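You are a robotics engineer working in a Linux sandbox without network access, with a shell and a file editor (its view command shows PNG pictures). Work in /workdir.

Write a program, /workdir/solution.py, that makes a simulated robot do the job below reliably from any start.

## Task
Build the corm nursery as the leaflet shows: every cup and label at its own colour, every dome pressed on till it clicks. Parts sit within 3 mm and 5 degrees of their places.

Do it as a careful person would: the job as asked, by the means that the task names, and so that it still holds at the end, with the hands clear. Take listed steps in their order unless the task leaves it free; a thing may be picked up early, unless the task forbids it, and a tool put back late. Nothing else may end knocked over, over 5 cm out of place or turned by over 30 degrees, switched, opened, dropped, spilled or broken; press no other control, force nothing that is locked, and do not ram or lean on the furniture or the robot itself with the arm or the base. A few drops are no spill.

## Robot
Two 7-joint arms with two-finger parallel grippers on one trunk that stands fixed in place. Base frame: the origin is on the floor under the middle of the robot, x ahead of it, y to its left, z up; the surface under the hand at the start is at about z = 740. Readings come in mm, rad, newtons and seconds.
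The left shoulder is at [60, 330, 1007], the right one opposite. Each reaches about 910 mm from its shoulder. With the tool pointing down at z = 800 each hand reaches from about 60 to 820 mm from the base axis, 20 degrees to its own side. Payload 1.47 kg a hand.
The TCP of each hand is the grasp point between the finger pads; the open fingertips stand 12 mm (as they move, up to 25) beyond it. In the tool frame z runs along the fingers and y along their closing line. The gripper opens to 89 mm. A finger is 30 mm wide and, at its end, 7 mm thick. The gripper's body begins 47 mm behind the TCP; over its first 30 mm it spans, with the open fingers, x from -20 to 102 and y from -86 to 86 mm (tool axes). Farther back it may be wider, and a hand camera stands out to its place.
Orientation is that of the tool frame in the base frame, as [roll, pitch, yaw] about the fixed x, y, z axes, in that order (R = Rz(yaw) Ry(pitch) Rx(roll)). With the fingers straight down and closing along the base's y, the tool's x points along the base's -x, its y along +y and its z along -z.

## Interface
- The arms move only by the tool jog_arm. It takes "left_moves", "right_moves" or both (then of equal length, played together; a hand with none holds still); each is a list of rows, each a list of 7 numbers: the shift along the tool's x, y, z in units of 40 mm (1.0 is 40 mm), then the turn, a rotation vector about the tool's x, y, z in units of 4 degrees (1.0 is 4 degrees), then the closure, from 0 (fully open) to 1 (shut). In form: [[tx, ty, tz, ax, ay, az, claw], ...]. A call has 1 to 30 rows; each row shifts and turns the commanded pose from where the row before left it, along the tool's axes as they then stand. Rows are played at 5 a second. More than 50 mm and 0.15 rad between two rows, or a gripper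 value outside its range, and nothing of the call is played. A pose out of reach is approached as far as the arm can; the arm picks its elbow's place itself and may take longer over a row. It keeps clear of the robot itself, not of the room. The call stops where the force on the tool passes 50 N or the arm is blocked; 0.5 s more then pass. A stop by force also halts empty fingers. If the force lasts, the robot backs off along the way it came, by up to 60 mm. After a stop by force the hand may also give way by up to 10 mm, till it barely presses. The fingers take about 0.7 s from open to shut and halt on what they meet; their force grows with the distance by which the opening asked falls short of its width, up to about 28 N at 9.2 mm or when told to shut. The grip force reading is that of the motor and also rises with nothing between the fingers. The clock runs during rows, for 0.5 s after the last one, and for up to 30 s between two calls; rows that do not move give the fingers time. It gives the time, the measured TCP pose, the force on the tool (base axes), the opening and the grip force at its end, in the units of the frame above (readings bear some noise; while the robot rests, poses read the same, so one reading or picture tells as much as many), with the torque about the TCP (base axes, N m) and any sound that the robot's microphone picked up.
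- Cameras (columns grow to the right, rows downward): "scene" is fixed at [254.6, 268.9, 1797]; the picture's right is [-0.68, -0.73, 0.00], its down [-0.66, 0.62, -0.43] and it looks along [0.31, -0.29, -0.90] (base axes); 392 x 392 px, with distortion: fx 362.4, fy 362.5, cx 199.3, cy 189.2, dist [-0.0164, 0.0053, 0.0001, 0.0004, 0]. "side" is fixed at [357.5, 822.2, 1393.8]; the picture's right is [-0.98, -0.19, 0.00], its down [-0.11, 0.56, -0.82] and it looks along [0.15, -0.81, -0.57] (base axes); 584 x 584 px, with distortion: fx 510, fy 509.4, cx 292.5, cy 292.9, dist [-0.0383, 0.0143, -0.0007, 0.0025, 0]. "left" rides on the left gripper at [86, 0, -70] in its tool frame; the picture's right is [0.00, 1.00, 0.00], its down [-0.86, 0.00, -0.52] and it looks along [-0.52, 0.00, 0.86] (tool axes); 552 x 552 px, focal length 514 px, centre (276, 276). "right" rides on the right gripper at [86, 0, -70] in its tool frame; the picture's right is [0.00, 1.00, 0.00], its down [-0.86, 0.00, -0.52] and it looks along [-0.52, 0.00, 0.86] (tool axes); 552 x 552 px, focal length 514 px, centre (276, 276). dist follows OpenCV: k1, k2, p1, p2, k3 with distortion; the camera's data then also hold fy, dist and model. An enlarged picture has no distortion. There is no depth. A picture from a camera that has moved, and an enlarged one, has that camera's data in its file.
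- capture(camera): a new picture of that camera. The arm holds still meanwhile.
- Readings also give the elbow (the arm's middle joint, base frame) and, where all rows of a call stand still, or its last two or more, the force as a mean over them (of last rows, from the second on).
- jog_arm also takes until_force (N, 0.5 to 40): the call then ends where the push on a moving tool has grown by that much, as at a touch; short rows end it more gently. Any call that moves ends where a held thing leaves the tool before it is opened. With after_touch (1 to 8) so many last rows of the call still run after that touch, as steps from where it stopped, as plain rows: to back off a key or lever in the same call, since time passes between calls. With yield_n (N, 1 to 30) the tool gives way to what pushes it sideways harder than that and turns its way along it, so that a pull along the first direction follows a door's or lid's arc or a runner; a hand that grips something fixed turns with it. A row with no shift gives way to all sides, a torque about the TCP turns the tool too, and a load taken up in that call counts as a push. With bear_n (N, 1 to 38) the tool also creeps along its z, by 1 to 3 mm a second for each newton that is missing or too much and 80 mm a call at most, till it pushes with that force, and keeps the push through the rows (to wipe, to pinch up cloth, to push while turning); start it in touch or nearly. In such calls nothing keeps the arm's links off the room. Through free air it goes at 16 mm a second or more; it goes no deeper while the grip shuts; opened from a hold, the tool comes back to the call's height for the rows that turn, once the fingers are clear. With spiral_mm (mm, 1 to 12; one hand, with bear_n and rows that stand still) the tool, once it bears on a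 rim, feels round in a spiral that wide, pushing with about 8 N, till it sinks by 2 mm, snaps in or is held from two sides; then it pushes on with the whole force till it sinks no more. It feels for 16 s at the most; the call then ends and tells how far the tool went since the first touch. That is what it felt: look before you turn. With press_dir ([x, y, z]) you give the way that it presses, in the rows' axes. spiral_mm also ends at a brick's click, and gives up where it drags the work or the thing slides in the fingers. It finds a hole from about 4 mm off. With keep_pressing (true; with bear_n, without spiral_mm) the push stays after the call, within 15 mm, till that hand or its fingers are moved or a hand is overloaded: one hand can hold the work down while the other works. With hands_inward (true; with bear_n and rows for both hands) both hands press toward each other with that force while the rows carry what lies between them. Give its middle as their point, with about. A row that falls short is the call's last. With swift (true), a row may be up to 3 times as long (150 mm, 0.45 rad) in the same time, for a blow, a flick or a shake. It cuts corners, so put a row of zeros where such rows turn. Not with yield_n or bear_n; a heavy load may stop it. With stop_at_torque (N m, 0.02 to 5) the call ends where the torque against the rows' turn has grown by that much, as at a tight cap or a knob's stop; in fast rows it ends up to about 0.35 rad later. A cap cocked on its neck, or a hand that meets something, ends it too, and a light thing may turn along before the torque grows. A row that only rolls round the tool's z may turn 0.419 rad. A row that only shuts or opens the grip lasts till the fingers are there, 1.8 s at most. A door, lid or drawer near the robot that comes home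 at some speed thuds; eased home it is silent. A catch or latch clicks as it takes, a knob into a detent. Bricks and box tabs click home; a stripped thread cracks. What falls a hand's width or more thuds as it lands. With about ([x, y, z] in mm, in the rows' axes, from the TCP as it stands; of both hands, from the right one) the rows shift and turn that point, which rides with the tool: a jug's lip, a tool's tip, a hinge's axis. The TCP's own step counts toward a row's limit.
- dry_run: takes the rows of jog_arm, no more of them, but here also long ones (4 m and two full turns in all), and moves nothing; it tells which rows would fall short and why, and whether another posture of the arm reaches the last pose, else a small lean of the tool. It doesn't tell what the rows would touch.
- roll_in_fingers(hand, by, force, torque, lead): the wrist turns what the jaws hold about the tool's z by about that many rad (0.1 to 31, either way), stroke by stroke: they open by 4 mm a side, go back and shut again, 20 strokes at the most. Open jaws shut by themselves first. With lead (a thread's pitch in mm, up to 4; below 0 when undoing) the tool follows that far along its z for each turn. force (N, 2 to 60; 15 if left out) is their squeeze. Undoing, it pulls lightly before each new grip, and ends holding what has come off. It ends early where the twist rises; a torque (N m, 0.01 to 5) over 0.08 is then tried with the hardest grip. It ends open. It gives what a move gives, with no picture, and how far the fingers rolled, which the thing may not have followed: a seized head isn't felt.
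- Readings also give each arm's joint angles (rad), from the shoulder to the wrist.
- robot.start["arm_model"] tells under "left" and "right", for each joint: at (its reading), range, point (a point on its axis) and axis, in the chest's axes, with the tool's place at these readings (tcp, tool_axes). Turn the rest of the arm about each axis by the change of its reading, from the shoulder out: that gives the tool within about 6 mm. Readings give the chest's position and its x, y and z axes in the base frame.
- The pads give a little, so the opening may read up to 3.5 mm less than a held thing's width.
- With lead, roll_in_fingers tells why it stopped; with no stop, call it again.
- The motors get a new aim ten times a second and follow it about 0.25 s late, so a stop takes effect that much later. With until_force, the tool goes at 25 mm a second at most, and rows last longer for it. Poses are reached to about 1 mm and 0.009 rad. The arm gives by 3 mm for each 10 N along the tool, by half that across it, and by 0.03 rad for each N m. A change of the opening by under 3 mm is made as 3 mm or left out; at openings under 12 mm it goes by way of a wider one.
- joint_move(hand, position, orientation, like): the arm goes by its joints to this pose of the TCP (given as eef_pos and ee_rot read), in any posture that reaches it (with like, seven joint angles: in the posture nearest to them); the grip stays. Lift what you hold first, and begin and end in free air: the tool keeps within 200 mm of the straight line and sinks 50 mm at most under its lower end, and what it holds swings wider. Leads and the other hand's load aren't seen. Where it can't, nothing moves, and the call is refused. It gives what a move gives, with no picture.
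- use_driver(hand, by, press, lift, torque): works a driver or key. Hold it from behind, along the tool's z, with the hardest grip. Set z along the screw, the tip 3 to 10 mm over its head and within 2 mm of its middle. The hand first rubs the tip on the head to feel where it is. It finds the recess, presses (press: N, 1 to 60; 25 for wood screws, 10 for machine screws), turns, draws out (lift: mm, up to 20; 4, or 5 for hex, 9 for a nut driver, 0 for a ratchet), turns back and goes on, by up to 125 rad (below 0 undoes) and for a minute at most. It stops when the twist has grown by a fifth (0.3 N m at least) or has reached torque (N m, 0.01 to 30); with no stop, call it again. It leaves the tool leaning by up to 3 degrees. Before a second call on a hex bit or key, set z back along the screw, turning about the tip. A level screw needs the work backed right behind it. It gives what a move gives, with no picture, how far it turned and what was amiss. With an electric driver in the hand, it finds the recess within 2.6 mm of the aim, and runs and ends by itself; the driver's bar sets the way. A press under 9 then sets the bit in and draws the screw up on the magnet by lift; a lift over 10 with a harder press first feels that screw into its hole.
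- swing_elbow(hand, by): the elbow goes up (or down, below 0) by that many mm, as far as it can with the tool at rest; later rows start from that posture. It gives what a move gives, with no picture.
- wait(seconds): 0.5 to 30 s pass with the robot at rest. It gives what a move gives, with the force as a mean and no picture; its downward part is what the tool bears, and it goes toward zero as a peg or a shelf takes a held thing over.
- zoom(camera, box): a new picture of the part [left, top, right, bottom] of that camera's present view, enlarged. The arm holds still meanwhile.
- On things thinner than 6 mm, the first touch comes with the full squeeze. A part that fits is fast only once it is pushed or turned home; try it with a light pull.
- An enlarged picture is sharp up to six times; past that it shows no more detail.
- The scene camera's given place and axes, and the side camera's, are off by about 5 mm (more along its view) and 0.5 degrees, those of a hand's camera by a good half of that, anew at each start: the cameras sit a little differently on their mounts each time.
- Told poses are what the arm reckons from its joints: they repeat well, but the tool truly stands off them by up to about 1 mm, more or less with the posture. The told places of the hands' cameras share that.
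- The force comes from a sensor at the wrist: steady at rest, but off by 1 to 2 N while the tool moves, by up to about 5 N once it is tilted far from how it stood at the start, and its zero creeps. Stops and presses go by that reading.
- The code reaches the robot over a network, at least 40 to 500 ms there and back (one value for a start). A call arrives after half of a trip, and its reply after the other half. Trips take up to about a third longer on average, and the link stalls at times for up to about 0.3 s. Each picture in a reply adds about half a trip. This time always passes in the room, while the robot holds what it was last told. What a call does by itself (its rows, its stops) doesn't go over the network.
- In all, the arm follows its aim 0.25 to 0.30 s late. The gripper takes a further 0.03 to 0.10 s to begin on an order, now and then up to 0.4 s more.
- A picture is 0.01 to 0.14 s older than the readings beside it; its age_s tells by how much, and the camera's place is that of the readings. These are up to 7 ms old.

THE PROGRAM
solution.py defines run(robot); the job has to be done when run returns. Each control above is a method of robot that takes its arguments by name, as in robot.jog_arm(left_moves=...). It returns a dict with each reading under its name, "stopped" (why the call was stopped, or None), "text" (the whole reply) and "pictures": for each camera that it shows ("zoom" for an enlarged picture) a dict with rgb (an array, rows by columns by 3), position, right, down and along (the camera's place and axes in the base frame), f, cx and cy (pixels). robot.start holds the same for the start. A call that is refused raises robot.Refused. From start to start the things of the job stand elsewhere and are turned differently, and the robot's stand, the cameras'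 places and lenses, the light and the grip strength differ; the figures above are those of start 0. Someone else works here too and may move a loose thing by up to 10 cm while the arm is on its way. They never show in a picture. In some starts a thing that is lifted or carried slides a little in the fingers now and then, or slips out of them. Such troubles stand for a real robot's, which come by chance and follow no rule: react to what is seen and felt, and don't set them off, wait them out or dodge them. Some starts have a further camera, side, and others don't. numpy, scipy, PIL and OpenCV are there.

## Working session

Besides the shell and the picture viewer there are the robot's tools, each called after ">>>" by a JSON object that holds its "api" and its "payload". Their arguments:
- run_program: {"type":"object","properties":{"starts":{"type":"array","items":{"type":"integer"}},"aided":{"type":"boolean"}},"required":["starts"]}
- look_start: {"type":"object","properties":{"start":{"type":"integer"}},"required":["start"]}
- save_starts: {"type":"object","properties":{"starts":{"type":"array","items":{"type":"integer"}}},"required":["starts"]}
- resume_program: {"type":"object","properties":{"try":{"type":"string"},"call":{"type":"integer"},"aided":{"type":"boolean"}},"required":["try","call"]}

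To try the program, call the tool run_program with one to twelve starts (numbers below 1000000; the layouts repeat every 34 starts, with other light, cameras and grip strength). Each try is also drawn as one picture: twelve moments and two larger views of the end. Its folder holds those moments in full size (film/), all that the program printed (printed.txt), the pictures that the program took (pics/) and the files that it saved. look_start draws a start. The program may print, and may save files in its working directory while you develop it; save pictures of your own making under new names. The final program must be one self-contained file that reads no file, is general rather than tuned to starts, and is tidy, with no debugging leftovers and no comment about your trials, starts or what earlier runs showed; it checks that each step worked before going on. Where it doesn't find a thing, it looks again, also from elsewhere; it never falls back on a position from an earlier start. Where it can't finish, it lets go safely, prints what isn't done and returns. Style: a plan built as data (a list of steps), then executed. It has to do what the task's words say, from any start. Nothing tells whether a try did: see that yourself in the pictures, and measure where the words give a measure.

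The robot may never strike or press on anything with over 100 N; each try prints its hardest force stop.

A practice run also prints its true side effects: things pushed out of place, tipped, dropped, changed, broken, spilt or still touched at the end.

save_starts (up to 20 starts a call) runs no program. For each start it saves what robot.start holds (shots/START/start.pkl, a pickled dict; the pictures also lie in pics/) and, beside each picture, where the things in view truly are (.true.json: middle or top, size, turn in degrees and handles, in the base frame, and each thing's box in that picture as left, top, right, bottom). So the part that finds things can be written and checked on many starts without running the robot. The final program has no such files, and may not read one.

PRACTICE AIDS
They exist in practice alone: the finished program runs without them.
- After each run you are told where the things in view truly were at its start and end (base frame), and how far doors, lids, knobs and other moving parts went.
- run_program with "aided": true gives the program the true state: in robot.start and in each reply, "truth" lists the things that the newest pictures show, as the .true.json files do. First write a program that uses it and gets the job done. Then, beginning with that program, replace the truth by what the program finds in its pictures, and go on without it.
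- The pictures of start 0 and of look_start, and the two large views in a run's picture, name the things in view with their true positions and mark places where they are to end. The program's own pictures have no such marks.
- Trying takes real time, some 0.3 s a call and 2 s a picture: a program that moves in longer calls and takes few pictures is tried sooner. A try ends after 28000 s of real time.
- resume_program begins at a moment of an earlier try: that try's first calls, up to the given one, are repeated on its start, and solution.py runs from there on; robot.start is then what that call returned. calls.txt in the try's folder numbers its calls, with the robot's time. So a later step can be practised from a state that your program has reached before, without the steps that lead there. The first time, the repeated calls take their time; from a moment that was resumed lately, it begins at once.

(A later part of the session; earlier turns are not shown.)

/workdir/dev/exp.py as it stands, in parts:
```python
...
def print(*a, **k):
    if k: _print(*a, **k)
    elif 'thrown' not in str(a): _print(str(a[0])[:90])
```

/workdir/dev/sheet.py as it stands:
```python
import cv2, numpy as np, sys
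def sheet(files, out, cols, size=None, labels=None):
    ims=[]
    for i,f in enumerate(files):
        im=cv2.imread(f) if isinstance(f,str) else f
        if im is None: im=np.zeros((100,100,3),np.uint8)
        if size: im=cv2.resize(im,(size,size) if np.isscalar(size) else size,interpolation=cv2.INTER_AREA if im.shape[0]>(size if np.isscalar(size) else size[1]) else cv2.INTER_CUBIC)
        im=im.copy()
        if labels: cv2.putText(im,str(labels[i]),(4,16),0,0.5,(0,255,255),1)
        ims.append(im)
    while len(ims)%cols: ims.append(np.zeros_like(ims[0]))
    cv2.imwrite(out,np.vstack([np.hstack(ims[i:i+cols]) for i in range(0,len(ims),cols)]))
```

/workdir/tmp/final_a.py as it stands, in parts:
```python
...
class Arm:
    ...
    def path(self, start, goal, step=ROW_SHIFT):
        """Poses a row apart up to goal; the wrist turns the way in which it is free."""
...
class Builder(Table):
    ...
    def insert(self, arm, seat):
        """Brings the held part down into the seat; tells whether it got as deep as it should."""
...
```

>>> {"api": "run_program", "payload": {"starts": [107,108,109,110,111,112,113,114]}}

```text
start 107: the program ran to its end; ended at 1394 s after 727 calls; force stops 0; side effects: none; picture: runs/049_start107/film.png
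truly, at the start (base frame, mm): nursery base middle [594.0, -54.0, 750.0], turned -87.0 degrees; deck leg middle [413.0, -208.0, 760.0], turned -1.0 degrees; deck leg middle [844.0, -280.0, 760.0], turned 142.0 degrees; deck leg middle [354.0, -370.0, 760.0], turned -160.0 degrees; deck leg middle [438.0, -153.0, 760.0], turned 15.0 degrees; cup deck middle [767.0, -52.0, 754.0], turned -90.0 degrees; white corm cup middle [394.0, -5.0, 776.0], turned -110.0 degrees; white corm cup middle [622.0, 256.0, 776.0], turned 101.0 degrees; white corm cup middle [795.0, 152.0, 776.0], turned -143.0 degrees; white name label middle [579.0, 344.0, 787.0], turned -83.0 degrees; purple corm cup middle [436.0, 218.0, 776.0], turned 81.0 degrees; purple corm cup middle [643.0, 163.0, 776.0], turned -18.0 degrees; purple corm cup middle [775.0, 269.0, 776.0], turned -62.0 degrees; purple name label middle [639.0, 351.0, 787.0], turned -83.0 degrees; clear dome middle [579.0, -334.0, 767.0], turned 36.0 degrees; clear dome middle [665.0, -268.0, 767.0], turned 79.0 degrees
truly, at the end (base frame, mm): nursery base middle [594.0, -54.0, 750.0], turned -87.0 degrees; deck leg middle [545.0, -178.0, 766.0], turned 12.0 degrees; deck leg middle [653.0, -173.0, 766.0], turned 94.0 degrees; deck leg middle [535.0, 64.0, 766.0], turned -123.0 degrees; deck leg middle [642.0, 69.0, 766.0], turned 37.0 degrees; cup deck middle [594.0, -54.0, 791.0], turned -87.0 degrees; white corm cup middle [560.0, -76.0, 789.0], turned -54.0 degrees; white corm cup middle [556.0, -5.0, 789.0], turned 36.0 degrees; white corm cup middle [563.0, -145.0, 789.0], turned 148.0 degrees; white name label middle [561.0, 48.0, 820.0], turned -87.0 degrees; purple corm cup middle [632.0, -72.0, 789.0], turned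 43.0 degrees; purple corm cup middle [629.0, -2.0, 789.0], turned 38.0 degrees; purple corm cup middle [635.0, -142.0, 789.0], turned -125.0 degrees; purple name label middle [618.0, 50.0, 820.0], turned -87.0 degrees; clear dome middle [560.0, -76.0, 822.0], turned 38.0 degrees; clear dome middle [563.0, -145.0, 822.0], turned 87.0 degrees
leg 4 on its peg: the left arm was stopped: stopped in row 10 (left hand): the held thing left the tool; the commanded pose is now the measured one
deck on the legs: the right arm was stopped: stopped in row 7 (right hand): the held thing left the tool; the commanded pose is now the measured one
dome on purple cup 2: the right arm was stopped: stopped in row 13 (right hand): the held thing left the tool; the commanded pose is now the measured one
The nursery is built.

start 108: the program ran to its end; ended at 2867 s after 1208 calls; force stops 0; side effects: none; picture: runs/049_start108/film.png
truly, at the start (base frame, mm): nursery base middle [603.0, 106.0, 750.0], turned -90.0 degrees; deck leg middle [643.0, -277.0, 760.0], turned -26.0 degrees; deck leg middle [581.0, -279.0, 760.0], turned 155.0 degrees; deck leg middle [500.0, -202.0, 760.0], turned -60.0 degrees; deck leg middle [357.0, -261.0, 760.0], turned -129.0 degrees; cup deck middle [772.0, 100.0, 754.0], turned -90.0 degrees; white corm cup middle [450.0, 259.0, 776.0], turned -172.0 degrees; white corm cup middle [629.0, 396.0, 776.0], turned -134.0 degrees; white corm cup middle [748.0, 283.0, 776.0], turned 166.0 degrees; white name label middle [603.0, 490.0, 787.0], turned -104.0 degrees; purple corm cup middle [462.0, 337.0, 776.0], turned -15.0 degrees; purple corm cup middle [631.0, 307.0, 776.0], turned -140.0 degrees; purple corm cup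 middle [802.0, 387.0, 776.0], turned -122.0 degrees; purple name label middle [661.0, 475.0, 787.0], turned -104.0 degrees; clear dome middle [426.0, 68.0, 767.0], turned -25.0 degrees; clear dome middle [638.0, -88.0, 767.0], turned 92.0 degrees
truly, at the end (base frame, mm): nursery base middle [603.0, 107.0, 750.0], turned -90.0 degrees; deck leg middle [657.0, -14.0, 766.0], turned -11.0 degrees; deck leg middle [550.0, 228.0, 766.0], turned -168.0 degrees; deck leg middle [658.0, 228.0, 766.0], turned 32.0 degrees; deck leg middle [549.0, -14.0, 766.0], turned -97.0 degrees; cup deck middle [604.0, 107.0, 791.0], turned -90.0 degrees; white corm cup middle [568.0, 18.0, 789.0], turned -167.0 degrees; white corm cup middle [114.0, 157.0, 71.0], turned -161.0 degrees; white corm cup middle [539.0, -82.0, 776.0], turned -131.0 degrees; white name label middle [576.0, 210.0, 820.0], turned 90.0 degrees; purple corm cup middle [640.0, 87.0, 789.0], turned 27.0 degrees; purple corm cup middle [640.0, 157.0, 789.0], turned -57.0 degrees; purple corm cup middle [630.0, 27.0, 803.0], turned -144.0 degrees; purple name label middle [632.0, 210.0, 820.0], turned 90.0 degrees; clear dome middle [125.0, 126.0, 71.0], turned 19.0 degrees; clear dome middle [568.0, 18.0, 822.0], turned 46.0 degrees
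leg 2 on its peg: the left arm was stopped: stopped in row 10 (left hand): the held thing left the tool; the commanded pose is now the measured one
deck on the legs: the left arm was stopped: stopped in row 5 (left hand): the held thing left the tool; the commanded pose is now the measured one
dome on white cup 3 pressed till it clicks: the dome doesn't show on its cup
purple cup 1 in its ring: the left arm was stopped: stopped (left hand): the held thing left the tool; the commanded pose is now the measured one
look over the finished nursery: not in place: white cup 2 in its ring, dome on white cup 2
white cup 2 in its ring: the right arm was stopped: stopped in row 28 (right hand): the arm was blocked; the commanded pose is now the measured one
white cup 2 in its ring: the right arm was stopped: stopped in row 6 (right hand): the arm was blocked; the commanded pose is now the measured one
white cup 2 in its ring: the right arm was stopped: stopped in row 2 (right hand): the arm was blocked (forearm on something outside); the commanded pose is now the measured one
white cup 2 in its ring: the right arm was stopped: stopped in row 2 (right hand): the arm was blocked; the commanded pose is now the measured one
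white cup 2 in its ring: the right arm was stopped: stopped in row 2 (right hand): the arm was blocked; the commanded pose is now the measured one
white cup 2 in its ring: the right arm was stopped: stopped in row 5 (right hand): the arm was blocked; the commanded pose is now the measured one
white cup 2 in its ring: the right arm was stopped: stopped in row 2 (right hand): the arm was blocked (forearm on something outside); the commanded pose is now the measured one
white cup 2 in its ring: the right arm fell short
Not done: white cup 2 in its ring; dome on white cup 2; no dome loose; look over the finished nursery

start 109: the program ran to its end; ended at 2176 s after 982 calls; force stops 0; side effects: none; picture: runs/049_start109/film.png
truly, at the start (base frame, mm): nursery base middle [602.0, 3.0, 750.0], turned -89.0 degrees; deck leg middle [813.0, -294.0, 760.0], turned 173.0 degrees; deck leg middle [601.0, -308.0, 760.0], turned -33.0 degrees; deck leg middle [344.0, -168.0, 760.0], turned 158.0 degrees; deck leg middle [745.0, -214.0, 760.0], turned 98.0 degrees; cup deck middle [772.0, 0.0, 754.0], turned -90.0 degrees; white corm cup middle [456.0, 108.0, 776.0], turned 78.0 degrees; white corm cup middle [501.0, 198.0, 776.0], turned 65.0 degrees; white corm cup middle [756.0, 204.0, 776.0], turned -29.0 degrees; white name label middle [596.0, 417.0, 787.0], turned -83.0 degrees; purple corm cup middle [529.0, 338.0, 776.0], turned -59.0 degrees; purple corm cup middle [667.0, 199.0, 776.0], turned -127.0 degrees; purple corm cup middle [704.0, 324.0, 776.0], turned -84.0 degrees; purple name label middle [656.0, 424.0, 787.0], turned -83.0 degrees; clear dome middle [445.0, -157.0, 767.0], turned -19.0 degrees; clear dome middle [578.0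, -218.0, 767.0], turned -54.0 degrees
truly, at the end (base frame, mm): nursery base middle [602.0, 2.0, 750.0], turned -89.0 degrees; deck leg middle [658.0, -118.0, 766.0], turned 174.0 degrees; deck leg middle [655.0, 124.0, 766.0], turned 8.0 degrees; deck leg middle [547.0, 122.0, 766.0], turned -161.0 degrees; deck leg middle [550.0, -120.0, 766.0], turned 78.0 degrees; cup deck middle [603.0, 1.0, 791.0], turned -89.0 degrees; white corm cup middle [568.0, -19.0, 789.0], turned 123.0 degrees; white corm cup middle [568.0, -90.0, 789.0], turned 116.0 degrees; white corm cup middle [566.0, 51.0, 789.0], turned -89.0 degrees; white name label middle [574.0, 104.0, 820.0], turned 91.0 degrees; purple corm cup middle [641.0, -88.0, 789.0], turned -82.0 degrees; purple corm cup middle [639.0, -17.0, 789.0], turned -169.0 degrees; purple corm cup middle [639.0, 52.0, 789.0], turned -31.0 degrees; purple name label middle [630.0, 105.0, 820.0], turned -89.0 degrees; clear dome middle [639.0, 52.0, 822.0], turned -8.0 degrees; clear dome middle [568.0, -90.0, 822.0], turned -53.0 degrees
white label in its socket: the left arm was stopped: stopped in row 5 (left hand): the held thing left the tool; the commanded pose is now the measured one
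white label in its socket: the left arm was stopped: stopped in row 12 (left hand): the held thing left the tool; the commanded pose is now the measured one
white label in its socket: the label had to be laid down another way round
white label in its socket: the label isn't where it was
white label in its socket: the label had to be laid down another way round
The nursery is built.

start 110: the program ran to its end; ended at 2979 s after 1401 calls; force stops 0; side effects: none; picture: runs/049_start110/film.png
truly, at the start (base frame, mm): nursery base middle [550.0, 0.0, 750.0], turned -90.0 degrees; deck leg middle [781.0, -272.0, 760.0], turned -143.0 degrees; deck leg middle [502.0, -379.0, 760.0], turned -155.0 degrees; deck leg middle [645.0, -291.0, 760.0], turned -162.0 degrees; deck leg middle [752.0, -370.0, 760.0], turned -45.0 degrees; cup deck middle [722.0, 0.0, 754.0], turned -90.0 degrees; white corm cup middle [351.0, 107.0, 776.0], turned -98.0 degrees; white corm cup middle [528.0, 312.0, 776.0], turned 146.0 degrees; white corm cup middle [692.0, 184.0, 776.0], turned 174.0 degrees; white name label middle [427.0, 394.0, 787.0], turned -53.0 degrees; purple corm cup middle [395.0, 230.0, 776.0], turned -104.0 degrees; purple corm cup middle [593.0, 215.0, 776.0], turned 142.0 degrees; purple corm cup middle [703.0, 321.0, 776.0], turned -86.0 degrees; purple name label middle [475.0, 430.0, 787.0], turned -53.0 degrees; clear dome middle [356.0, -111.0, 767.0], turned -178.0 degrees; clear dome middle [646.0, -209.0, 767.0], turned 106.0 degrees
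truly, at the end (base frame, mm): nursery base middle [551.0, 2.0, 750.0], turned -90.0 degrees; deck leg middle [497.0, -119.0, 766.0], turned -146.0 degrees; deck leg middle [497.0, 123.0, 766.0], turned 155.0 degrees; deck leg middle [605.0, 123.0, 766.0], turned -146.0 degrees; deck leg middle [605.0, -119.0, 766.0], turned -97.0 degrees; cup deck middle [552.0, 2.0, 791.0], turned -90.0 degrees; white corm cup middle [516.0, -18.0, 789.0], turned -104.0 degrees; white corm cup middle [516.0, -87.0, 789.0], turned -169.0 degrees; white corm cup middle [515.0, 53.0, 789.0], turned 102.0 degrees; white name label middle [524.0, 106.0, 820.0], turned -90.0 degrees; purple corm cup middle [588.0, -88.0, 789.0], turned -169.0 degrees; purple corm cup middle [588.0, -18.0, 789.0], turned 101.0 degrees; purple corm cup middle [588.0, 52.0, 789.0], turned 107.0 degrees; purple name label middle [476.0, 430.0, 787.0], turned -53.0 degrees; clear dome middle [588.0, -88.0, 822.0], turned 158.0 degrees; clear dome middle [516.0, -18.0, 822.0], turned 50.0 degrees
white label in its socket: a dome was heard to come loose
no dome loose: a dome was heard to come loose
dome on purple cup 1: the dome had to be laid down another way round
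dome on purple cup 1: the fingers didn't close on the dome
dome on purple cup 1: the fingers didn't close on the dome
dome on purple cup 1: the fingers didn't close on the dome
dome on purple cup 1: the fingers didn't close on the dome
dome on purple cup 1: the fingers didn't close on the dome
dome on purple cup 1: the dome had to be laid down another way round
dome on purple cup 1: the dome isn't where it was
Not done: dome on purple cup 1; no dome loose; purple label in its socket; look over the finished nursery

start 111: the program ran to its end; ended at 2374 s after 1000 calls; force stops 0; side effects: none; picture: runs/049_start111/film.png
truly, at the start (base frame, mm): nursery base middle [441.0, -21.0, 750.0], turned 162.0 degrees; deck leg middle [436.0, -252.0, 760.0], turned -140.0 degrees; deck leg middle [476.0, -367.0, 760.0], turned -129.0 degrees; deck leg middle [732.0, -286.0, 760.0], turned 167.0 degrees; deck leg middle [543.0, -325.0, 760.0], turned -107.0 degrees; cup deck middle [686.0, -2.0, 754.0], turned -89.0 degrees; white corm cup middle [516.0, 174.0, 776.0], turned 71.0 degrees; white corm cup middle [683.0, 309.0, 776.0], turned 39.0 degrees; white corm cup middle [696.0, 214.0, 776.0], turned -161.0 degrees; white name label middle [405.0, 372.0, 787.0], turned -84.0 degrees; purple corm cup middle [517.0, 287.0, 776.0], turned -52.0 degrees; purple corm cup middle [614.0, 210.0, 776.0], turned -125.0 degrees; purple corm cup middle [778.0, 294.0, 776.0], turned 90.0 degrees; purple name label middle [465.0, 379.0, 787.0], turned -84.0 degrees; clear dome middle [517.0, -214.0, 767.0], turned 171.0 degrees; clear dome middle [604.0, -192.0, 767.0], turned 92.0 degrees
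truly, at the end (base frame, mm): nursery base middle [441.0, -21.0, 750.0], turned 162.0 degrees; deck leg middle [539.0, -110.0, 766.0], turned -140.0 degrees; deck leg middle [309.0, -34.0, 766.0], turned 173.0 degrees; deck leg middle [573.0, -7.0, 766.0], turned -175.0 degrees; deck leg middle [343.0, 68.0, 766.0], turned -75.0 degrees; cup deck middle [623.0, -8.0, 778.0], turned -111.0 degrees; white corm cup middle [516.0, 174.0, 776.0], turned 71.0 degrees; white corm cup middle [683.0, 309.0, 776.0], turned 39.0 degrees; white corm cup middle [696.0, 214.0, 776.0], turned -161.0 degrees; white name label middle [405.0, 372.0, 787.0], turned -84.0 degrees; purple corm cup middle [517.0, 287.0, 776.0], turned -52.0 degrees; purple corm cup middle [614.0, 210.0, 776.0], turned -125.0 degrees; purple corm cup middle [778.0, 294.0, 776.0], turned 90.0 degrees; purple name label middle [465.0, 379.0, 787.0], turned -84.0 degrees; clear dome middle [517.0, -214.0, 767.0], turned 171.0 degrees; clear dome middle [604.0, -192.0, 767.0], turned 92.0 degrees
leg 2 on its peg: the left arm was stopped: stopped in row 3 (left hand): the held thing left the tool; the commanded pose is now the measured one
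deck on the legs: the left arm was stopped: stopped in row 11 (left hand): the held thing left the tool; the commanded pose is now the measured one
deck on the legs: a leg wasn't found
leg 2 on its peg: a leg wasn't found
leg 2 on its peg: a leg wasn't found
leg 2 on its peg: a leg wasn't found
leg 2 on its peg: a leg wasn't found
leg 2 on its peg: a leg wasn't found
leg 2 on its peg: a leg wasn't found
leg 2 on its peg: a leg wasn't found
Not done: leg 2 on its peg; deck on the legs; white cup 1 in its ring; white cup 2 in its ring; white cup 3 in its ring; purple cup 1 in its ring; purple cup 2 in its ring; purple cup 3 in its ring; dome on white cup 1; dome on white cup 2; dome on white cup 3; dome on purple cup 1; dome on purple cup 2; dome on purple cup 3; dome on white cup 1 pressed till it clicks; dome on white cup 2 pressed till it clicks; dome on white cup 3 pressed till it clicks; dome on purple cup 1 pressed till it clicks; dome on purple cup 2 pressed till it clicks; dome on purple cup 3 pressed till it clicks; no dome loose; white label in its socket; purple label in its socket; look over the finished nursery

start 112: the program ran to its end; ended at 1263 s after 633 calls; force stops 0; side effects: none; picture: runs/049_start112/film.png
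truly, at the start (base frame, mm): nursery base middle [470.0, -42.0, 750.0], turned 180.0 degrees; deck leg middle [428.0, -292.0, 760.0], turned -77.0 degrees; deck leg middle [492.0, -298.0, 760.0], turned -4.0 degrees; deck leg middle [469.0, -351.0, 760.0], turned -25.0 degrees; deck leg middle [458.0, -236.0, 760.0], turned 151.0 degrees; cup deck middle [772.0, -50.0, 754.0], turned -90.0 degrees; white corm cup middle [384.0, 115.0, 776.0], turned -103.0 degrees; white corm cup middle [531.0, 183.0, 776.0], turned 3.0 degrees; white corm cup middle [770.0, 179.0, 776.0], turned 147.0 degrees; white name label middle [627.0, 335.0, 787.0], turned -81.0 degrees; purple corm cup middle [473.0, 316.0, 776.0], turned 133.0 degrees; purple corm cup middle [551.0, 96.0, 776.0], turned 16.0 degrees; purple corm cup middle [693.0, 180.0, 776.0], turned -86.0 degrees; purple name label middle [687.0, 345.0, 787.0], turned -81.0 degrees; clear dome middle [569.0, -235.0, 767.0], turned 90.0 degrees; clear dome middle [662.0, -252.0, 767.0], turned 104.0 degrees
truly, at the end (base frame, mm): nursery base middle [471.0, -42.0, 750.0], turned 180.0 degrees; deck leg middle [592.0, -97.0, 766.0], turned -57.0 degrees; deck leg middle [350.0, -95.0, 766.0], turned 6.0 degrees; deck leg middle [593.0, 11.0, 766.0], turned 35.0 degrees; deck leg middle [351.0, 13.0, 766.0], turned 170.0 degrees; cup deck middle [472.0, -42.0, 791.0], turned 0.0 degrees; white corm cup middle [492.0, -77.0, 789.0], turned -121.0 degrees; white corm cup middle [423.0, -77.0, 789.0], turned 12.0 degrees; white corm cup middle [562.0, -78.0, 789.0], turned 126.0 degrees; white name label middle [368.0, -69.0, 820.0], turned 0.0 degrees; purple corm cup middle [562.0, -6.0, 789.0], turned 171.0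 degrees; purple corm cup middle [492.0, -5.0, 789.0], turned 46.0 degrees; purple corm cup middle [423.0, -6.0, 789.0], turned -123.0 degrees; purple name label middle [369.0, -13.0, 820.0], turned -1.0 degrees; clear dome middle [492.0, -5.0, 822.0], turned 100.0 degrees; clear dome middle [423.0, -6.0, 822.0], turned 114.0 degrees
purple cup 1 in its ring: the cup isn't where it was
dome on purple cup 3: the right arm was stopped: stopped in row 18 (right hand): the held thing left the tool; the commanded pose is now the measured one
The nursery is built.

start 113: the program ran to its end; ended at 2768 s after 1292 calls; force stops 0; side effects: none; picture: runs/049_start113/film.png
truly, at the start (base frame, mm): nursery base middle [433.0, -64.0, 750.0], turned 178.0 degrees; deck leg middle [629.0, -297.0, 760.0], turned 19.0 degrees; deck leg middle [644.0, -212.0, 760.0], turned -102.0 degrees; deck leg middle [401.0, -279.0, 760.0], turned -75.0 degrees; deck leg middle [738.0, -370.0, 760.0], turned -65.0 degrees; cup deck middle [722.0, 0.0, 754.0], turned -90.0 degrees; white corm cup middle [482.0, 158.0, 776.0], turned 4.0 degrees; white corm cup middle [595.0, 343.0, 776.0], turned 173.0 degrees; white corm cup middle [682.0, 250.0, 776.0], turned 109.0 degrees; white name label middle [487.0, 416.0, 787.0], turned -84.0 degrees; purple corm cup middle [387.0, 229.0, 776.0], turned 169.0 degrees; purple corm cup middle [561.0, 205.0, 776.0], turned -60.0 degrees; purple corm cup middle [832.0, 333.0, 776.0], turned 43.0 degrees; purple name label middle [547.0, 423.0, 787.0], turned -84.0 degrees; clear dome middle [472.0, -239.0, 767.0], turned -105.0 degrees; clear dome middle [583.0, -197.0, 767.0], turned 75.0 degrees
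truly, at the end (base frame, mm): nursery base middle [433.0, -64.0, 750.0], turned 178.0 degrees; deck leg middle [556.0, -14.0, 766.0], turned 27.0 degrees; deck leg middle [553.0, -122.0, 766.0], turned -108.0 degrees; deck leg middle [311.0, -114.0, 766.0], turned -58.0 degrees; deck leg middle [314.0, -6.0, 766.0], turned -106.0 degrees; cup deck middle [434.0, -63.0, 791.0], turned 178.0 degrees; white corm cup middle [345.0, -25.0, 789.0], turned -12.0 degrees; white corm cup middle [485.0, -29.0, 789.0], turned 178.0 degrees; white corm cup middle [416.0, -26.0, 789.0], turned 99.0 degrees; white name label middle [538.0, -39.0, 820.0], turned -1.0 degrees; purple corm cup middle [413.0, -99.0, 789.0], turned -171.0 degrees; purple corm cup middle [483.0, -101.0, 789.0], turned -101.0 degrees; purple corm cup middle [344.0, -98.0, 789.0], turned 75.0 degrees; purple name label middle [537.0, -95.0, 820.0], turned -2.0 degrees; clear dome middle [413.0, -99.0, 822.0], turned -91.0 degrees; clear dome middle [483.0, -101.0, 822.0], turned 73.0 degrees
leg 4 on its peg: the right arm was stopped: stopped in row 16 (right hand): the held thing left the tool; the commanded pose is now the measured one
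white label in its socket: the left arm was stopped: stopped in row 14 (left hand): the held thing left the tool; the commanded pose is now the measured one
purple label in its socket: the left arm was stopped: stopped in row 5 (left hand): the held thing left the tool; the commanded pose is now the measured one
purple label in its socket: the label isn't where it was
purple label in its socket: the label had to be laid down another way round
purple label in its socket: the left arm was stopped: stopped in row 12 (left hand): the held thing left the tool; the commanded pose is now the measured one
purple label in its socket: the label had to be laid down another way round
purple label in its socket: the left arm was stopped: stopped in row 14 (left hand): the held thing left the tool; the commanded pose is now the measured one
purple label in its socket: the label had to be laid down another way round
The nursery is built.

start 114: the program ran to its end; ended at 1602 s after 674 calls; force stops 0; side effects: none; picture: runs/049_start114/film.png
truly, at the start (base frame, mm): nursery base middle [556.0, -16.0, 750.0], turned -90.0 degrees; deck leg middle [562.0, -326.0, 760.0], turned -24.0 degrees; deck leg middle [429.0, -147.0, 760.0], turned -64.0 degrees; deck leg middle [590.0, -385.0, 760.0], turned -178.0 degrees; deck leg middle [846.0, -347.0, 760.0], turned 72.0 degrees; cup deck middle [722.0, 0.0, 754.0], turned -90.0 degrees; white corm cup middle [386.0, 145.0, 776.0], turned 173.0 degrees; white corm cup middle [643.0, 303.0, 776.0], turned 137.0 degrees; white corm cup middle [746.0, 208.0, 776.0], turned -96.0 degrees; white name label middle [471.0, 414.0, 787.0], turned -122.0 degrees; purple corm cup middle [407.0, 216.0, 776.0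], turned -173.0 degrees; purple corm cup middle [516.0, 238.0, 776.0], turned -107.0 degrees; purple corm cup middle [786.0, 305.0, 776.0], turned -144.0 degrees; purple name label middle [522.0, 383.0, 787.0], turned -122.0 degrees; clear dome middle [376.0, -210.0, 767.0], turned 73.0 degrees; clear dome middle [645.0, -224.0, 767.0], turned 4.0 degrees
truly, at the end (base frame, mm): nursery base middle [556.0, -16.0, 750.0], turned -90.0 degrees; deck leg middle [503.0, 105.0, 766.0], turned -67.0 degrees; deck leg middle [501.0, -136.0, 766.0], turned -84.0 degrees; deck leg middle [611.0, 105.0, 766.0], turned 142.0 degrees; deck leg middle [609.0, -137.0, 766.0], turned 42.0 degrees; cup deck middle [556.0, -16.0, 791.0], turned -90.0 degrees; white corm cup middle [520.0, -105.0, 789.0], turned -167.0 degrees; white corm cup middle [522.0, 35.0, 789.0], turned 77.0 degrees; white corm cup middle [521.0, -36.0, 789.0], turned -67.0 degrees; white name label middle [529.0, 88.0, 820.0], turned 90.0 degrees; purple corm cup middle [593.0, -37.0, 789.0], turned 147.0 degrees; purple corm cup middle [593.0, 35.0, 789.0], turned -29.0 degrees; purple corm cup middle [593.0, -106.0, 789.0], turned 166.0 degrees; purple name label middle [585.0, 87.0, 820.0], turned 89.0 degrees; clear dome middle [593.0, -106.0, 822.0], turned 83.0 degrees; clear dome middle [593.0, 35.0, 822.0], turned 4.0 degrees
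leg 4 on its peg: the right arm was stopped: stopped in row 19 (right hand): the held thing left the tool; the commanded pose is now the measured one
purple cup 1 in its ring: the cup isn't where it was
The nursery is built.
```

View /workdir/runs/049_start108/film.png

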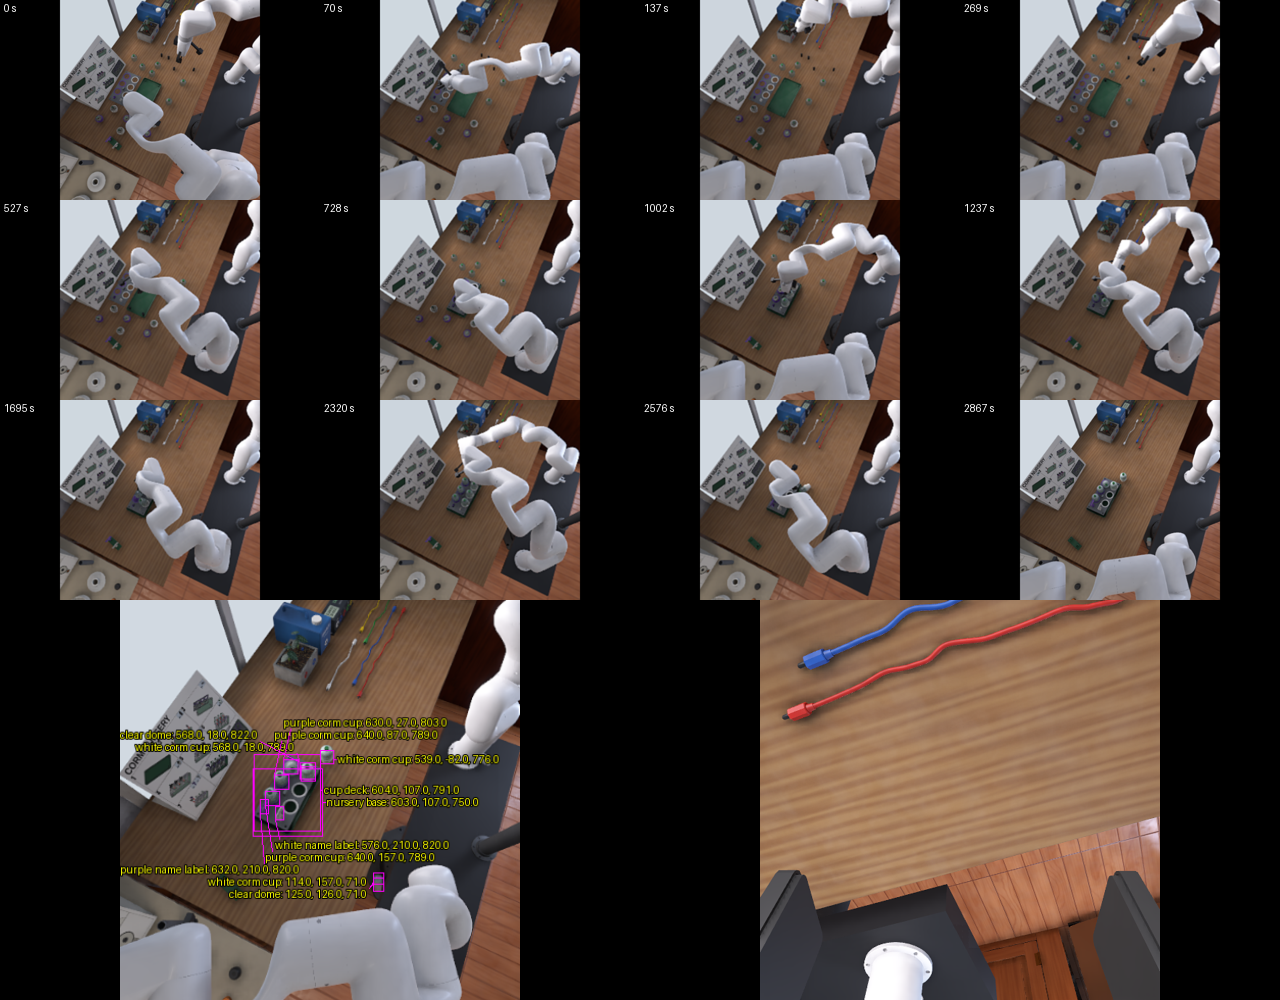

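View /workdir/runs/049_start110/film.png

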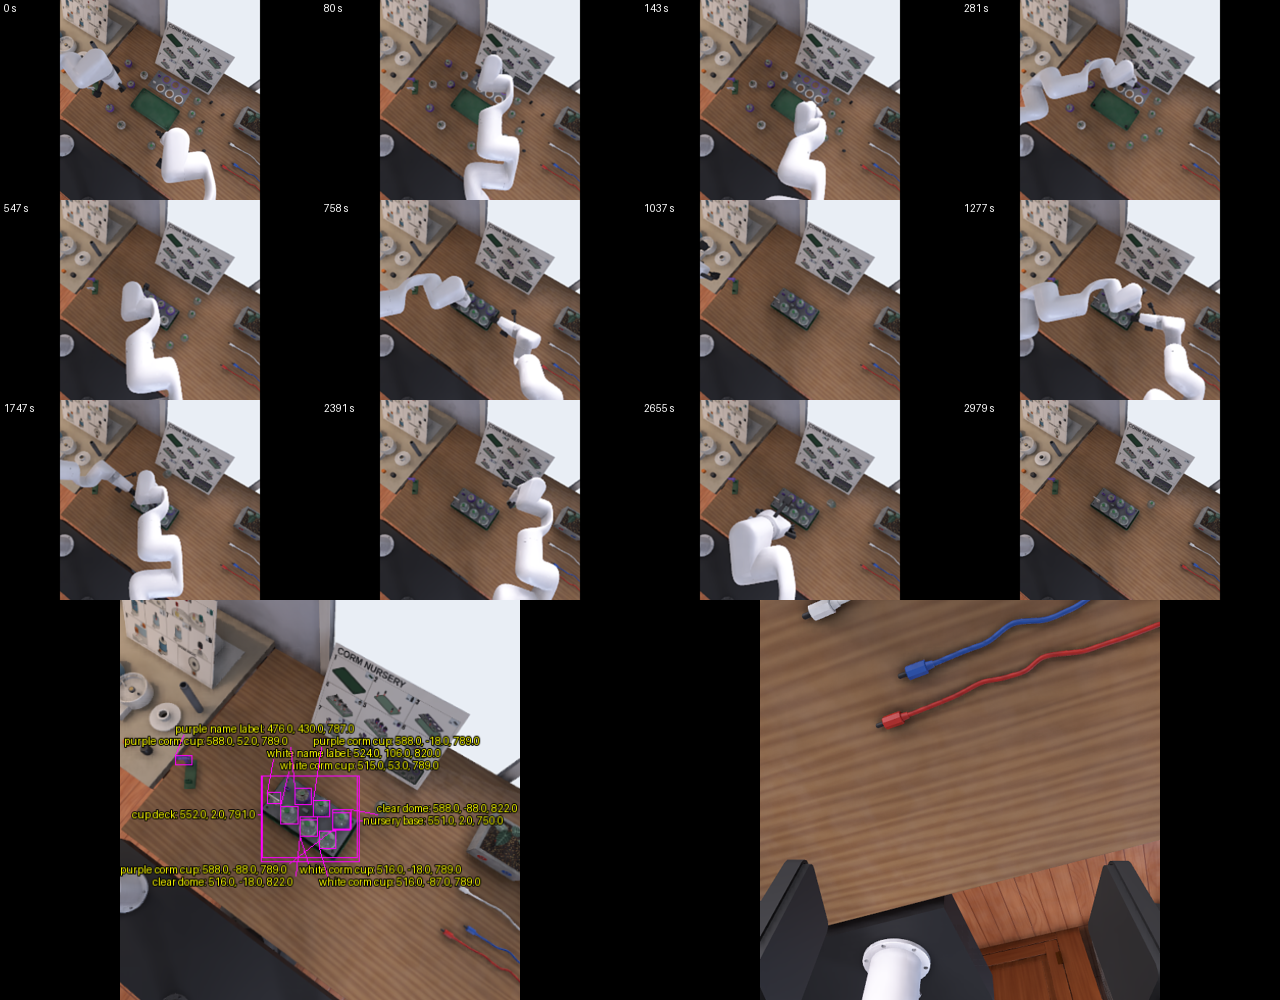

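View /workdir/runs/049_start111/film.png

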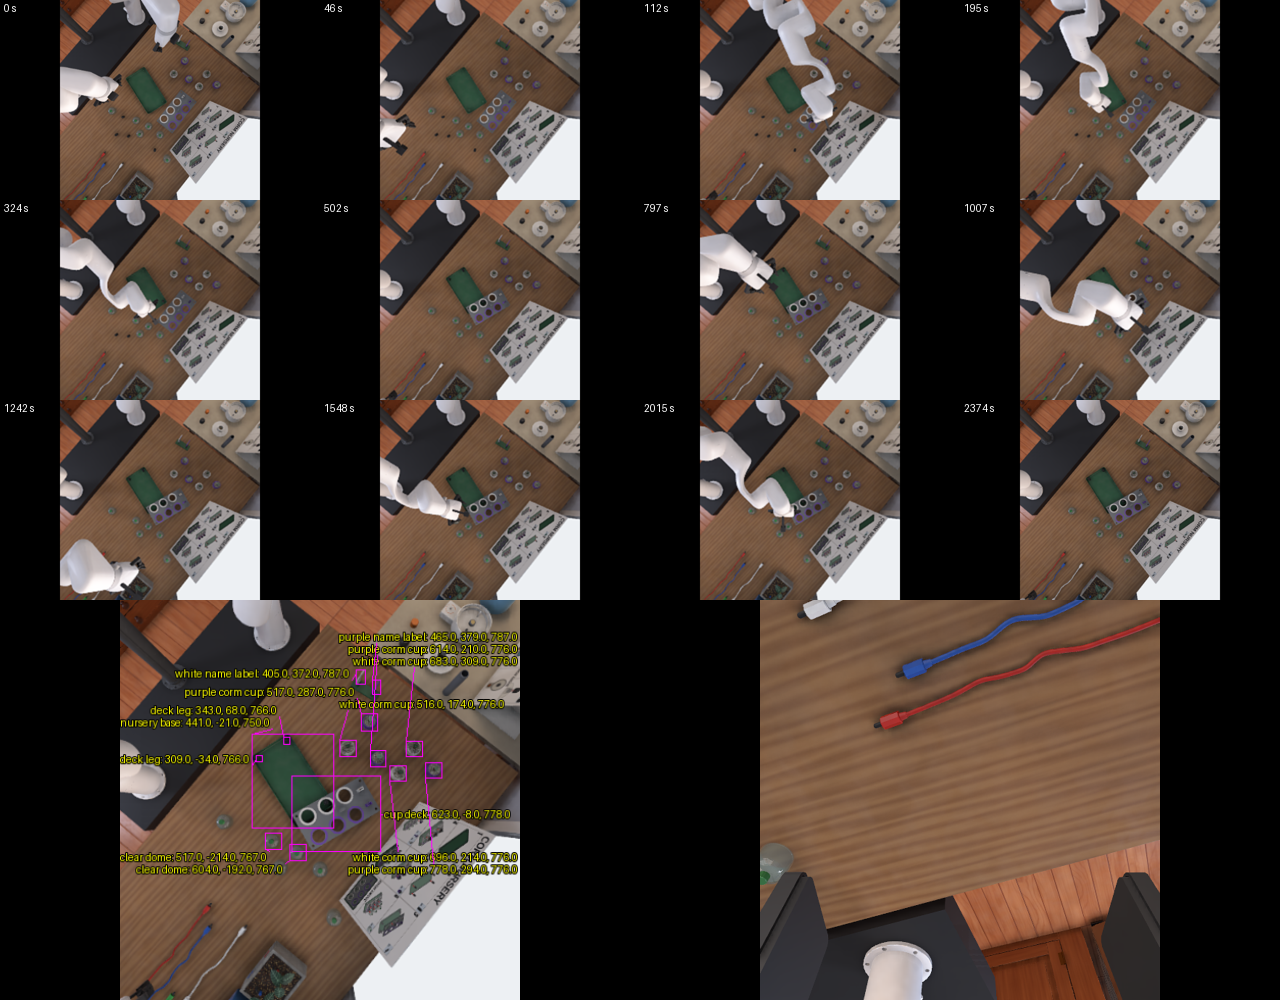

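```bash
cd /workdir; ls runs/049_start108 runs/049_start108/pics | head -20; ls runs/049_start108/pics | wc -l; head -c 1500 runs/049_start108/calls.txt; cat dev/debug.py
```

```text
runs/049_start108:
calls.txt
film
film.png
pics
printed.txt
solution.py

runs/049_start108/pics:
000_left.json
000_left.png
000_right.json
000_right.png
000_scene.json
000_scene.png
000_side.json
000_side.png
011_left.json
011_left.png
016_left.json
516
1 1.3 s jog_arm
2 5.2 s joint_move
3 6.6 s jog_arm
4 10.2 s joint_move
5 11.6 s jog_arm
6 13.8 s joint_move
7 15.8 s jog_arm
8 16.0 s capture
9 17.6 s jog_arm
10 19.4 s joint_move
11 21.4 s jog_arm
12 21.7 s capture
13 23.2 s jog_arm
14 25.0 s joint_move
15 27.0 s jog_arm
16 27.3 s capture
17 28.8 s jog_arm
18 30.7 s joint_move
19 32.6 s jog_arm
20 32.9 s capture
21 34.5 s jog_arm
22 37.0 s joint_move
23 39.0 s jog_arm
24 40.4 s jog_arm
25 42.6 s joint_move
26 44.6 s jog_arm
27 44.8 s capture
28 46.4 s jog_arm
29 49.0 s joint_move
30 51.8 s jog_arm
31 52.0 s capture
32 53.6 s jog_arm
33 55.2 s joint_move
34 57.2 s jog_arm
35 57.5 s capture
36 59.0 s jog_arm
37 60.7 s joint_move
38 62.7 s jog_arm
39 62.9 s capture
40 67.4 s jog_arm
41 69.8 s joint_move
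42 72.4 s jog_arm
43 72.6 s capture
44 76.4 s jog_arm
45 76.7 s capture
46 80.4 s jog_arm
47 80.7 s capture
48 84.7 s jog_arm
49 84.9 s capture
50 88.0 s jog_arm
51 90.3 s joint_move
52 92.3 s jog_arm
53 93.7 s jog_arm
54 96.6 s joint_move
55 99.8 s jog_arm
56 100.0 s capture
57 104.0 s jog_arm
58 104.2 s capture
59 108.2 s jog_arm
60 108.4 s capture
61 112.4 s jog_arm
62 112.7 s capture
63 129.3 s jog_arm
64 131.3 s joint_move
65 133.3 s jog_arm
66 134.8 s jog_arm
67 137.1 s joint_move
68 140.3 s jog_arm
69 140.6 s capture
70 142.2 s jog_arm
71 145.0 s jog_arm
72 146.8 s jog_arm
73 151.6 s jog_arm
74 151.9 s capture
75 153.6 s jog_arm
76 154.8 s jog_arm
77 156.2 s jog_arm
78 159.8 s jog_arm
79 162.5 s jog_arm
80 164.6 s jog_arm

# ================================================================ development aids
import pickle, time, traceback
np.set_printoptions(precision=2, suppress=True, linewidth=200)
LOG, FITS = [], []
_file = open('dbg.txt', 'w')
def dbg(*a):
    print(*a, file=_file, flush=True)
def P(p): return f'({p.place[0]:.1f} {p.place[1]:.1f} {p.place[2]:.1f} yaw {p.yaw:.1f} lean {p.lean if isinstance(p,Thing) else 180-p.lean:.1f})'
def Q(arm): return '['+' '.join(f'{q:.1f}' for q in arm.reply[arm.side+'_joint angles'])+']'
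def look(self):
    r = self.robot.capture(camera=self.side); picture = r['pictures'][self.side]; self.listen(r)
    if 'heard' in r['text']: dbg('   capture', [l for l in r['text'].splitlines() if l.startswith('heard')])
    v = View(picture, Fingers(self.tool.place, self.tool.axes, opening=self.opening), self.mount_error); v.n = len(LOG)
    h = self.held
    LOG.append(dict(side=self.side, picture={**picture, 'rgb': cv2.imencode('.png', picture['rgb'])[1]}, tool=(self.tool.place, self.tool.axes), opening=self.opening, err=self.mount_error,
                    truth=r.get('truth'), held=h and (h.place, h.axes, h.kind, h.colour), stage=STAGE[-1]))
    if STAGE[-1] != 'scan' or v.n % 4 == 0 or self.wound_up: dbg(f'  look {v.n} {self.side} {P(self.tool)} q{Q(self)}')
    return v
Arm.look = look
STAGE = ['']
_jog = Arm.jog
def jog(self, poses, **o):
    s = _jog(self, poses, **o); r = self.reply
    extra = [l for l in r['text'].split('\n') if l and not l.startswith(('left_', 'right_', 'chest', 't:', 'left joints allow', 'right joints allow', 'truth', 'stops so far'))]
    extra = ['touch' if 'changed by as much' in e else e[:220] for e in extra]
    if o or extra or len(poses) == 3 and poses[0] is poses[2] or np.linalg.norm(self.tool.place-self.aim.place) > 4:
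        dbg(f"    t{r['t']:.0f} {len(poses)}r {' '.join(f'{k[:4]}{v}' for k,v in o.items() if k!='press_dir')} {P(self.tool)} off {(self.tool.place-poses[-1].place).round(1)} F {r[self.side+'_force']} op {self.opening} {extra or ''}{Q(self) if extra and extra!=['touch'] else ''}")
    return s
Arm.jog = jog
_settle = settle
QUIET = [False]
def note(views, thing, f, others, frame=np.eye(3)):
    sw = np.degrees(Rotation.from_matrix(f.axes @ thing.axes.T).as_rotvec()) @ frame
    dbg(f'    fit v{views[0].n}{"+" if len(views)>1 else ""} {thing.kind} {P(f)} d {((f.place-thing.place)@frame).round(1)} r {sw.round(1)} m {f.match:.2f}')
    for view in views: FITS.append((view.n, f.kind, f.place, f.axes, [(o.kind, o.place, o.axes) for o in others], thing.place, thing.axes))
def settle(views, thing, play, others=(), frame=np.eye(3), pivot=None):
    f = _settle(views, thing, play, others, frame, pivot)
    if not QUIET[0]: note(views, thing, f, others, frame)
    return f
_find_pose = find_pose
def find_pose(views, rough, others):
    was = QUIET[0]; QUIET[0] = True; t0 = time.process_time()
    f = _find_pose(views, rough, others); QUIET[0] = was
    dbg(f'   pose from {rough.place.round()} {time.process_time()-t0:.0f}s'); note(views, rough, f, others)
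    return f
STATES = []
def _wrap(name, quiet=False, after=None, say=True):
    old = getattr(Builder, name)
    def new(self, *a, **k):
        was = QUIET[0]; QUIET[0] = quiet; STAGE.append(name)
        if say: dbg(f'{name} {[x.name if isinstance(x, Step) else x for x in a if isinstance(x, (Step, str))] or ""}')
        if name in ('search', 'choose_way'):
            T = lambda t: (t.place, t.axes, t.kind, t.colour, t.match, t.stray)
            STATES.append((name, len(LOG), [x for x in a if not isinstance(x, Step)], [self.plan.index(s) for s in self.done], T(self.base), T(self.stand), [T(t) for t in self.loose], [v.n for v in self.views]))
        try: r = old(self, *a, **k)
        except Trouble as e:
            if not getattr(e, 'told', 0): dbg(f'!! {name}: {e}'); e.told = 1
            raise
        finally: QUIET[0] = was; STAGE.pop()
        if after: after(self, r)
        return r
    setattr(Builder, name, new)
_wrap('scan', True)
_wrap('measure_mounts', True, lambda b, r: dbg([a.mount_error for a in b.arms]))
_wrap('take_stock', True, lambda b, r: dbg('; '.join(f'{t.kind}{(t.colour or "")[:1]} {t.place[0]:.0f},{t.place[1]:.0f} {t.match:.2f}' for t in (b.base, b.stand, *b.loose))))
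_wrap('choose_way', False, lambda b, w: dbg(f'  {w.arm.side} cost {w.cost:.1f} {P(w.part)} pick {P(w.part.carry(w.pick))} {"direct" if w.put else f"DETOUR rel {180-w.pick.lean:.0f} low {w.hold.low} gap {w.hold.gap} aside {w.hold.aside}"}' if w else '  NO WAY'))
_wrap('hints', False, lambda b, r: dbg('   hints', [(*h.place.round().astype(int).tolist(), round(h.match, 2)) for h in r[:3]]), False)
_wrap('holds', False, lambda b, r: r or dbg('    DOES NOT HOLD'), False)
_wrap('steady', False, lambda b, r: dbg('   steadies', [(a.side, P(a.tool), Q(a)) for a in b.arms if a.post]))
def watch(b, r):
    r = b.arms[0].robot.capture(camera='scene') if 'truth' in b.arms[0].robot.start and b.clicked else {}
    c = sorted([t for t in r.get('truth', []) if 'corm' in t['name']], key=lambda t: (t['name'], round(t['centre'][1] / 35)))
    if c: dbg('   CUPS', ' | '.join(f"{t['centre'][2]-789:.0f} {t['tilt']:.0f} {t['yaw']:.0f}" for t in c))
_wrap('press_home', False, watch)
_wrap('fit', False, watch, False)
_wrap('sign_off', False, watch)
_lean = Arm.lean
def lean(self, push, step=1.0):
    _lean(self, push, step); dbg(f"    t{self.reply['t']:.0f} lean {push:.1f} {P(self.tool)} push {self.push.round(1)}")
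Arm.lean = lean
for _n in ('pick', 'put', 'set_down', 'inspect', 'search', 'empty_hands', 'drag'): _wrap(_n)
_posture = Arm.take_posture
def take_posture(self, pose):
    q, w = Q(self), self.wound_up; ok = _posture(self, pose)
    if w or not ok or self.wound_up or self.reply['stopped']: dbg(f'posture {self.side} {q} -> {Q(self)} {ok} {self.reply["stopped"]}')
    return ok
Arm.take_posture = take_posture
_run = run
def run(robot):
    try: _run(robot)
    except Exception:
        dbg(traceback.format_exc()); print(traceback.format_exc()[-250:])
    import resource; dbg('peak MB', resource.getrusage(0).ru_maxrss / 1e3, 'cpu', time.process_time())
    pickle.dump((LOG, FITS), open('log.pkl', 'wb')); pickle.dump(STATES, open('states.pkl', 'wb'))
```

```bash
cd /workdir && cat > dev/pics.py <<'EOF'
import sys,glob,cv2,numpy as np,os,re
sys.path.insert(0,'/workdir/dev')
from sheet import sheet
run,a,b=sys.argv[1],int(sys.argv[2]),int(sys.argv[3]); cols=int(sys.argv[4]); size=int(sys.argv[5]); out=sys.argv[6] if len(sys.argv)>6 else 'a'
d=glob.glob(f'/workdir/runs/{run}*')[-1]
T={int(l.split()[0]):l.split()[1] for l in open(d+'/calls.txt')}
ims=[]
for f in sorted(glob.glob(d+'/pics/*.png'),key=lambda f:int(os.path.basename(f).split('_')[0])):
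    n=int(os.path.basename(f).split('_')[0])
    if a<=n<=b:
        im=cv2.imread(f)
        if im.mean()<90: im=np.clip(255*(im/255.)**0.75,0,255).astype(np.uint8)
        im=cv2.resize(im,(size,size),interpolation=cv2.INTER_AREA)
        cv2.putText(im,os.path.basename(f)[:-4][:6],(3,14),0,0.5,(0,255,255),1); ims.append(im)
print(len(ims)); sheet(ims,f'/workdir/tmp/{out}.png',cols)
EOF
ls runs/049_start108/pics/*.png | xargs -n1 basename | sort -n | tr '\n' ' ' | sed 's/.png//g; s/_left/L/g; s/_right/R/g'; echo; awk '$4=="capture"{printf "%s@%d ",$1,$2}' runs/049_start108/calls.txt
```

```text
000L 000R 000_scene 000_side 011L 016L 021L 026L 035R 040R 045R 050R 055R 058R 060R 063R 072L 075L 077L 080L 089R 095R 106R 115L 128L 133L 137L 142L 149R 154R 158R 163R 171L 174L 176L 178L 186R 188R 191R 193R 196R 202R 209R 221L 227L 237L 239L 244L 254L 262R 267R 278R 285L 287L 290L 292L 294L 306L 310L 314L 318L 326R 330R 334R 338R 346L 348L 350L 352L 354L 357L 359L 361L 365L 370L 380L 382L 387L 397L 399L 404L 414L 421R 426R 436R 443L 448L 458L 460L 465L 475L 477L 482L 491L 493L 499L 508L 515R 520R 530R 532R 537R 546R 554L 559L 568L 575R 581R 590R 592R 597R 606R 614L 630L 651L 667L 671L 675L 679L 686R 690R 695R 699R 707L 709L 711L 713L 715L 717L 719L 721L 723L 725L 727L 729L 731L 733L 735L 738L 740L 742L 744L 748L 750L 752L 754L 756L 758L 760L 762L 764L 766L 768L 771L 773L 775L 777L 779L 781L 783L 786L 788L 790L 792L 794L 796L 798L 800L 807L 812L 817L 822L 828L 833L 838L 845L 857L 861L 865L 869L 876R 880R 884R 888R 896L 898L 900L 902L 904L 906L 908L 910L 912L 916L 918L 920L 923L 925L 927L 929L 931L 933L 935L 937L 939L 944L 955L 963R 969R 980R 987L 993L 1004L 1006L 1011L 1021L 1023L 1039L 1056L 1072L 1088L 1106L 1112L 1122L 1124L 1130L 1140L 1157L 1159L 1161L 1163L 1166L 1168L 1170L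 1172L 1174L 1176L 1178L 1180L 1187L 1191L 1195L 1199L 1206R 1210R 1214R 1218R 1225L 1227L 1229L 1231L 1239R 1241R 1243R 1245R 1247R 1259R 1276R 
8@16 12@21 16@27 20@32 27@44 31@52 35@57 39@62 43@72 45@76 47@80 49@84 56@100 58@104 60@108 62@112 69@140 74@151 83@169 90@186 101@208 105@216 109@221 113@228 120@240 124@246 128@251 132@257 139@282 141@287 143@292 145@297 152@313 154@317 156@322 158@327 160@340 166@357 172@371 183@395 188@407 197@422 199@427 204@440 213@457 220@473 225@485 235@502 242@517 244@522 246@527 248@532 250@536 261@557 265@565 269@570 273@577 280@591 284@597 288@602 292@608 299@630 301@635 303@640 305@644 307@650 309@655 311@660 313@664 317@675 322@685 331@701 333@706 338@718 347@737 349@742 354@754 363@772 370@789 375@800 384@819 391@833 396@844 405@864 407@869 412@880 421@900 423@905 428@918 437@938 439@943 444@954 453@970 460@986 465@997 474@1014 476@1019 481@1029 490@1046 497@1062 502@1074 511@1092 518@1106 523@1117 532@1134 534@1139 539@1150 548@1167 555@1187 571@1226 591@1275 606@1308 610@1313 614@1319 618@1325 625@1337 629@1344 634@1353 638@1358 645@1376 647@1381 649@1386 651@1391 653@1396 655@1401 657@1406 659@1410 661@1415 663@1420 665@1425 667@1430 669@1435 671@1440 673@1445 675@1449 677@1454 679@1459 681@1464 685@1472 687@1477 689@1482 691@1487 693@1491 695@1496 697@1501 699@1506 701@1510 703@1518 705@1523 707@1528 709@1533 711@1567 713@1572 715@1577 717@1582 719@1608 721@1613 723@1618 725@1623 727@1650 729@1655 731@1660 733@1664 735@1690 741@1705 746@1714 751@1725 756@1736 762@1751 767@1762 772@1771 778@1790 790@1816 794@1821 798@1828 802@1834 809@1846 813@1853 817@1858 821@1864 828@1880 830@1885 832@1890 834@1895 836@1904 838@1908 840@1913 842@1918 844@1944 848@1952 850@1957 852@1961 854@1987 856@1991 858@1996 860@2001 862@2028 864@2033 866@2038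 868@2042 870@2071 875@2081 885@2099 893@2118 899@2131 910@2152 917@2173 923@2188 933@2207 935@2211 940@2222 950@2241 952@2245 968@2284 984@2324 1000@2362 1016@2401 1033@2446 1039@2460 1049@2480 1051@2487 1057@2501 1067@2521 1084@2555 1086@2560 1088@2565 1090@2570 1092@2576 1094@2580 1096@2585 1098@2590 1100@2595 1102@2600 1104@2605 1106@2609 1113@2621 1117@2627 1121@2632 1125@2638 1132@2650 1136@2658 1140@2665 1144@2670 1151@2688 1153@2693 1155@2698 1157@2703 1164@2721 1166@2725 1168@2730 1170@2735 1172@2768 1184@2814 1197@2850 
```

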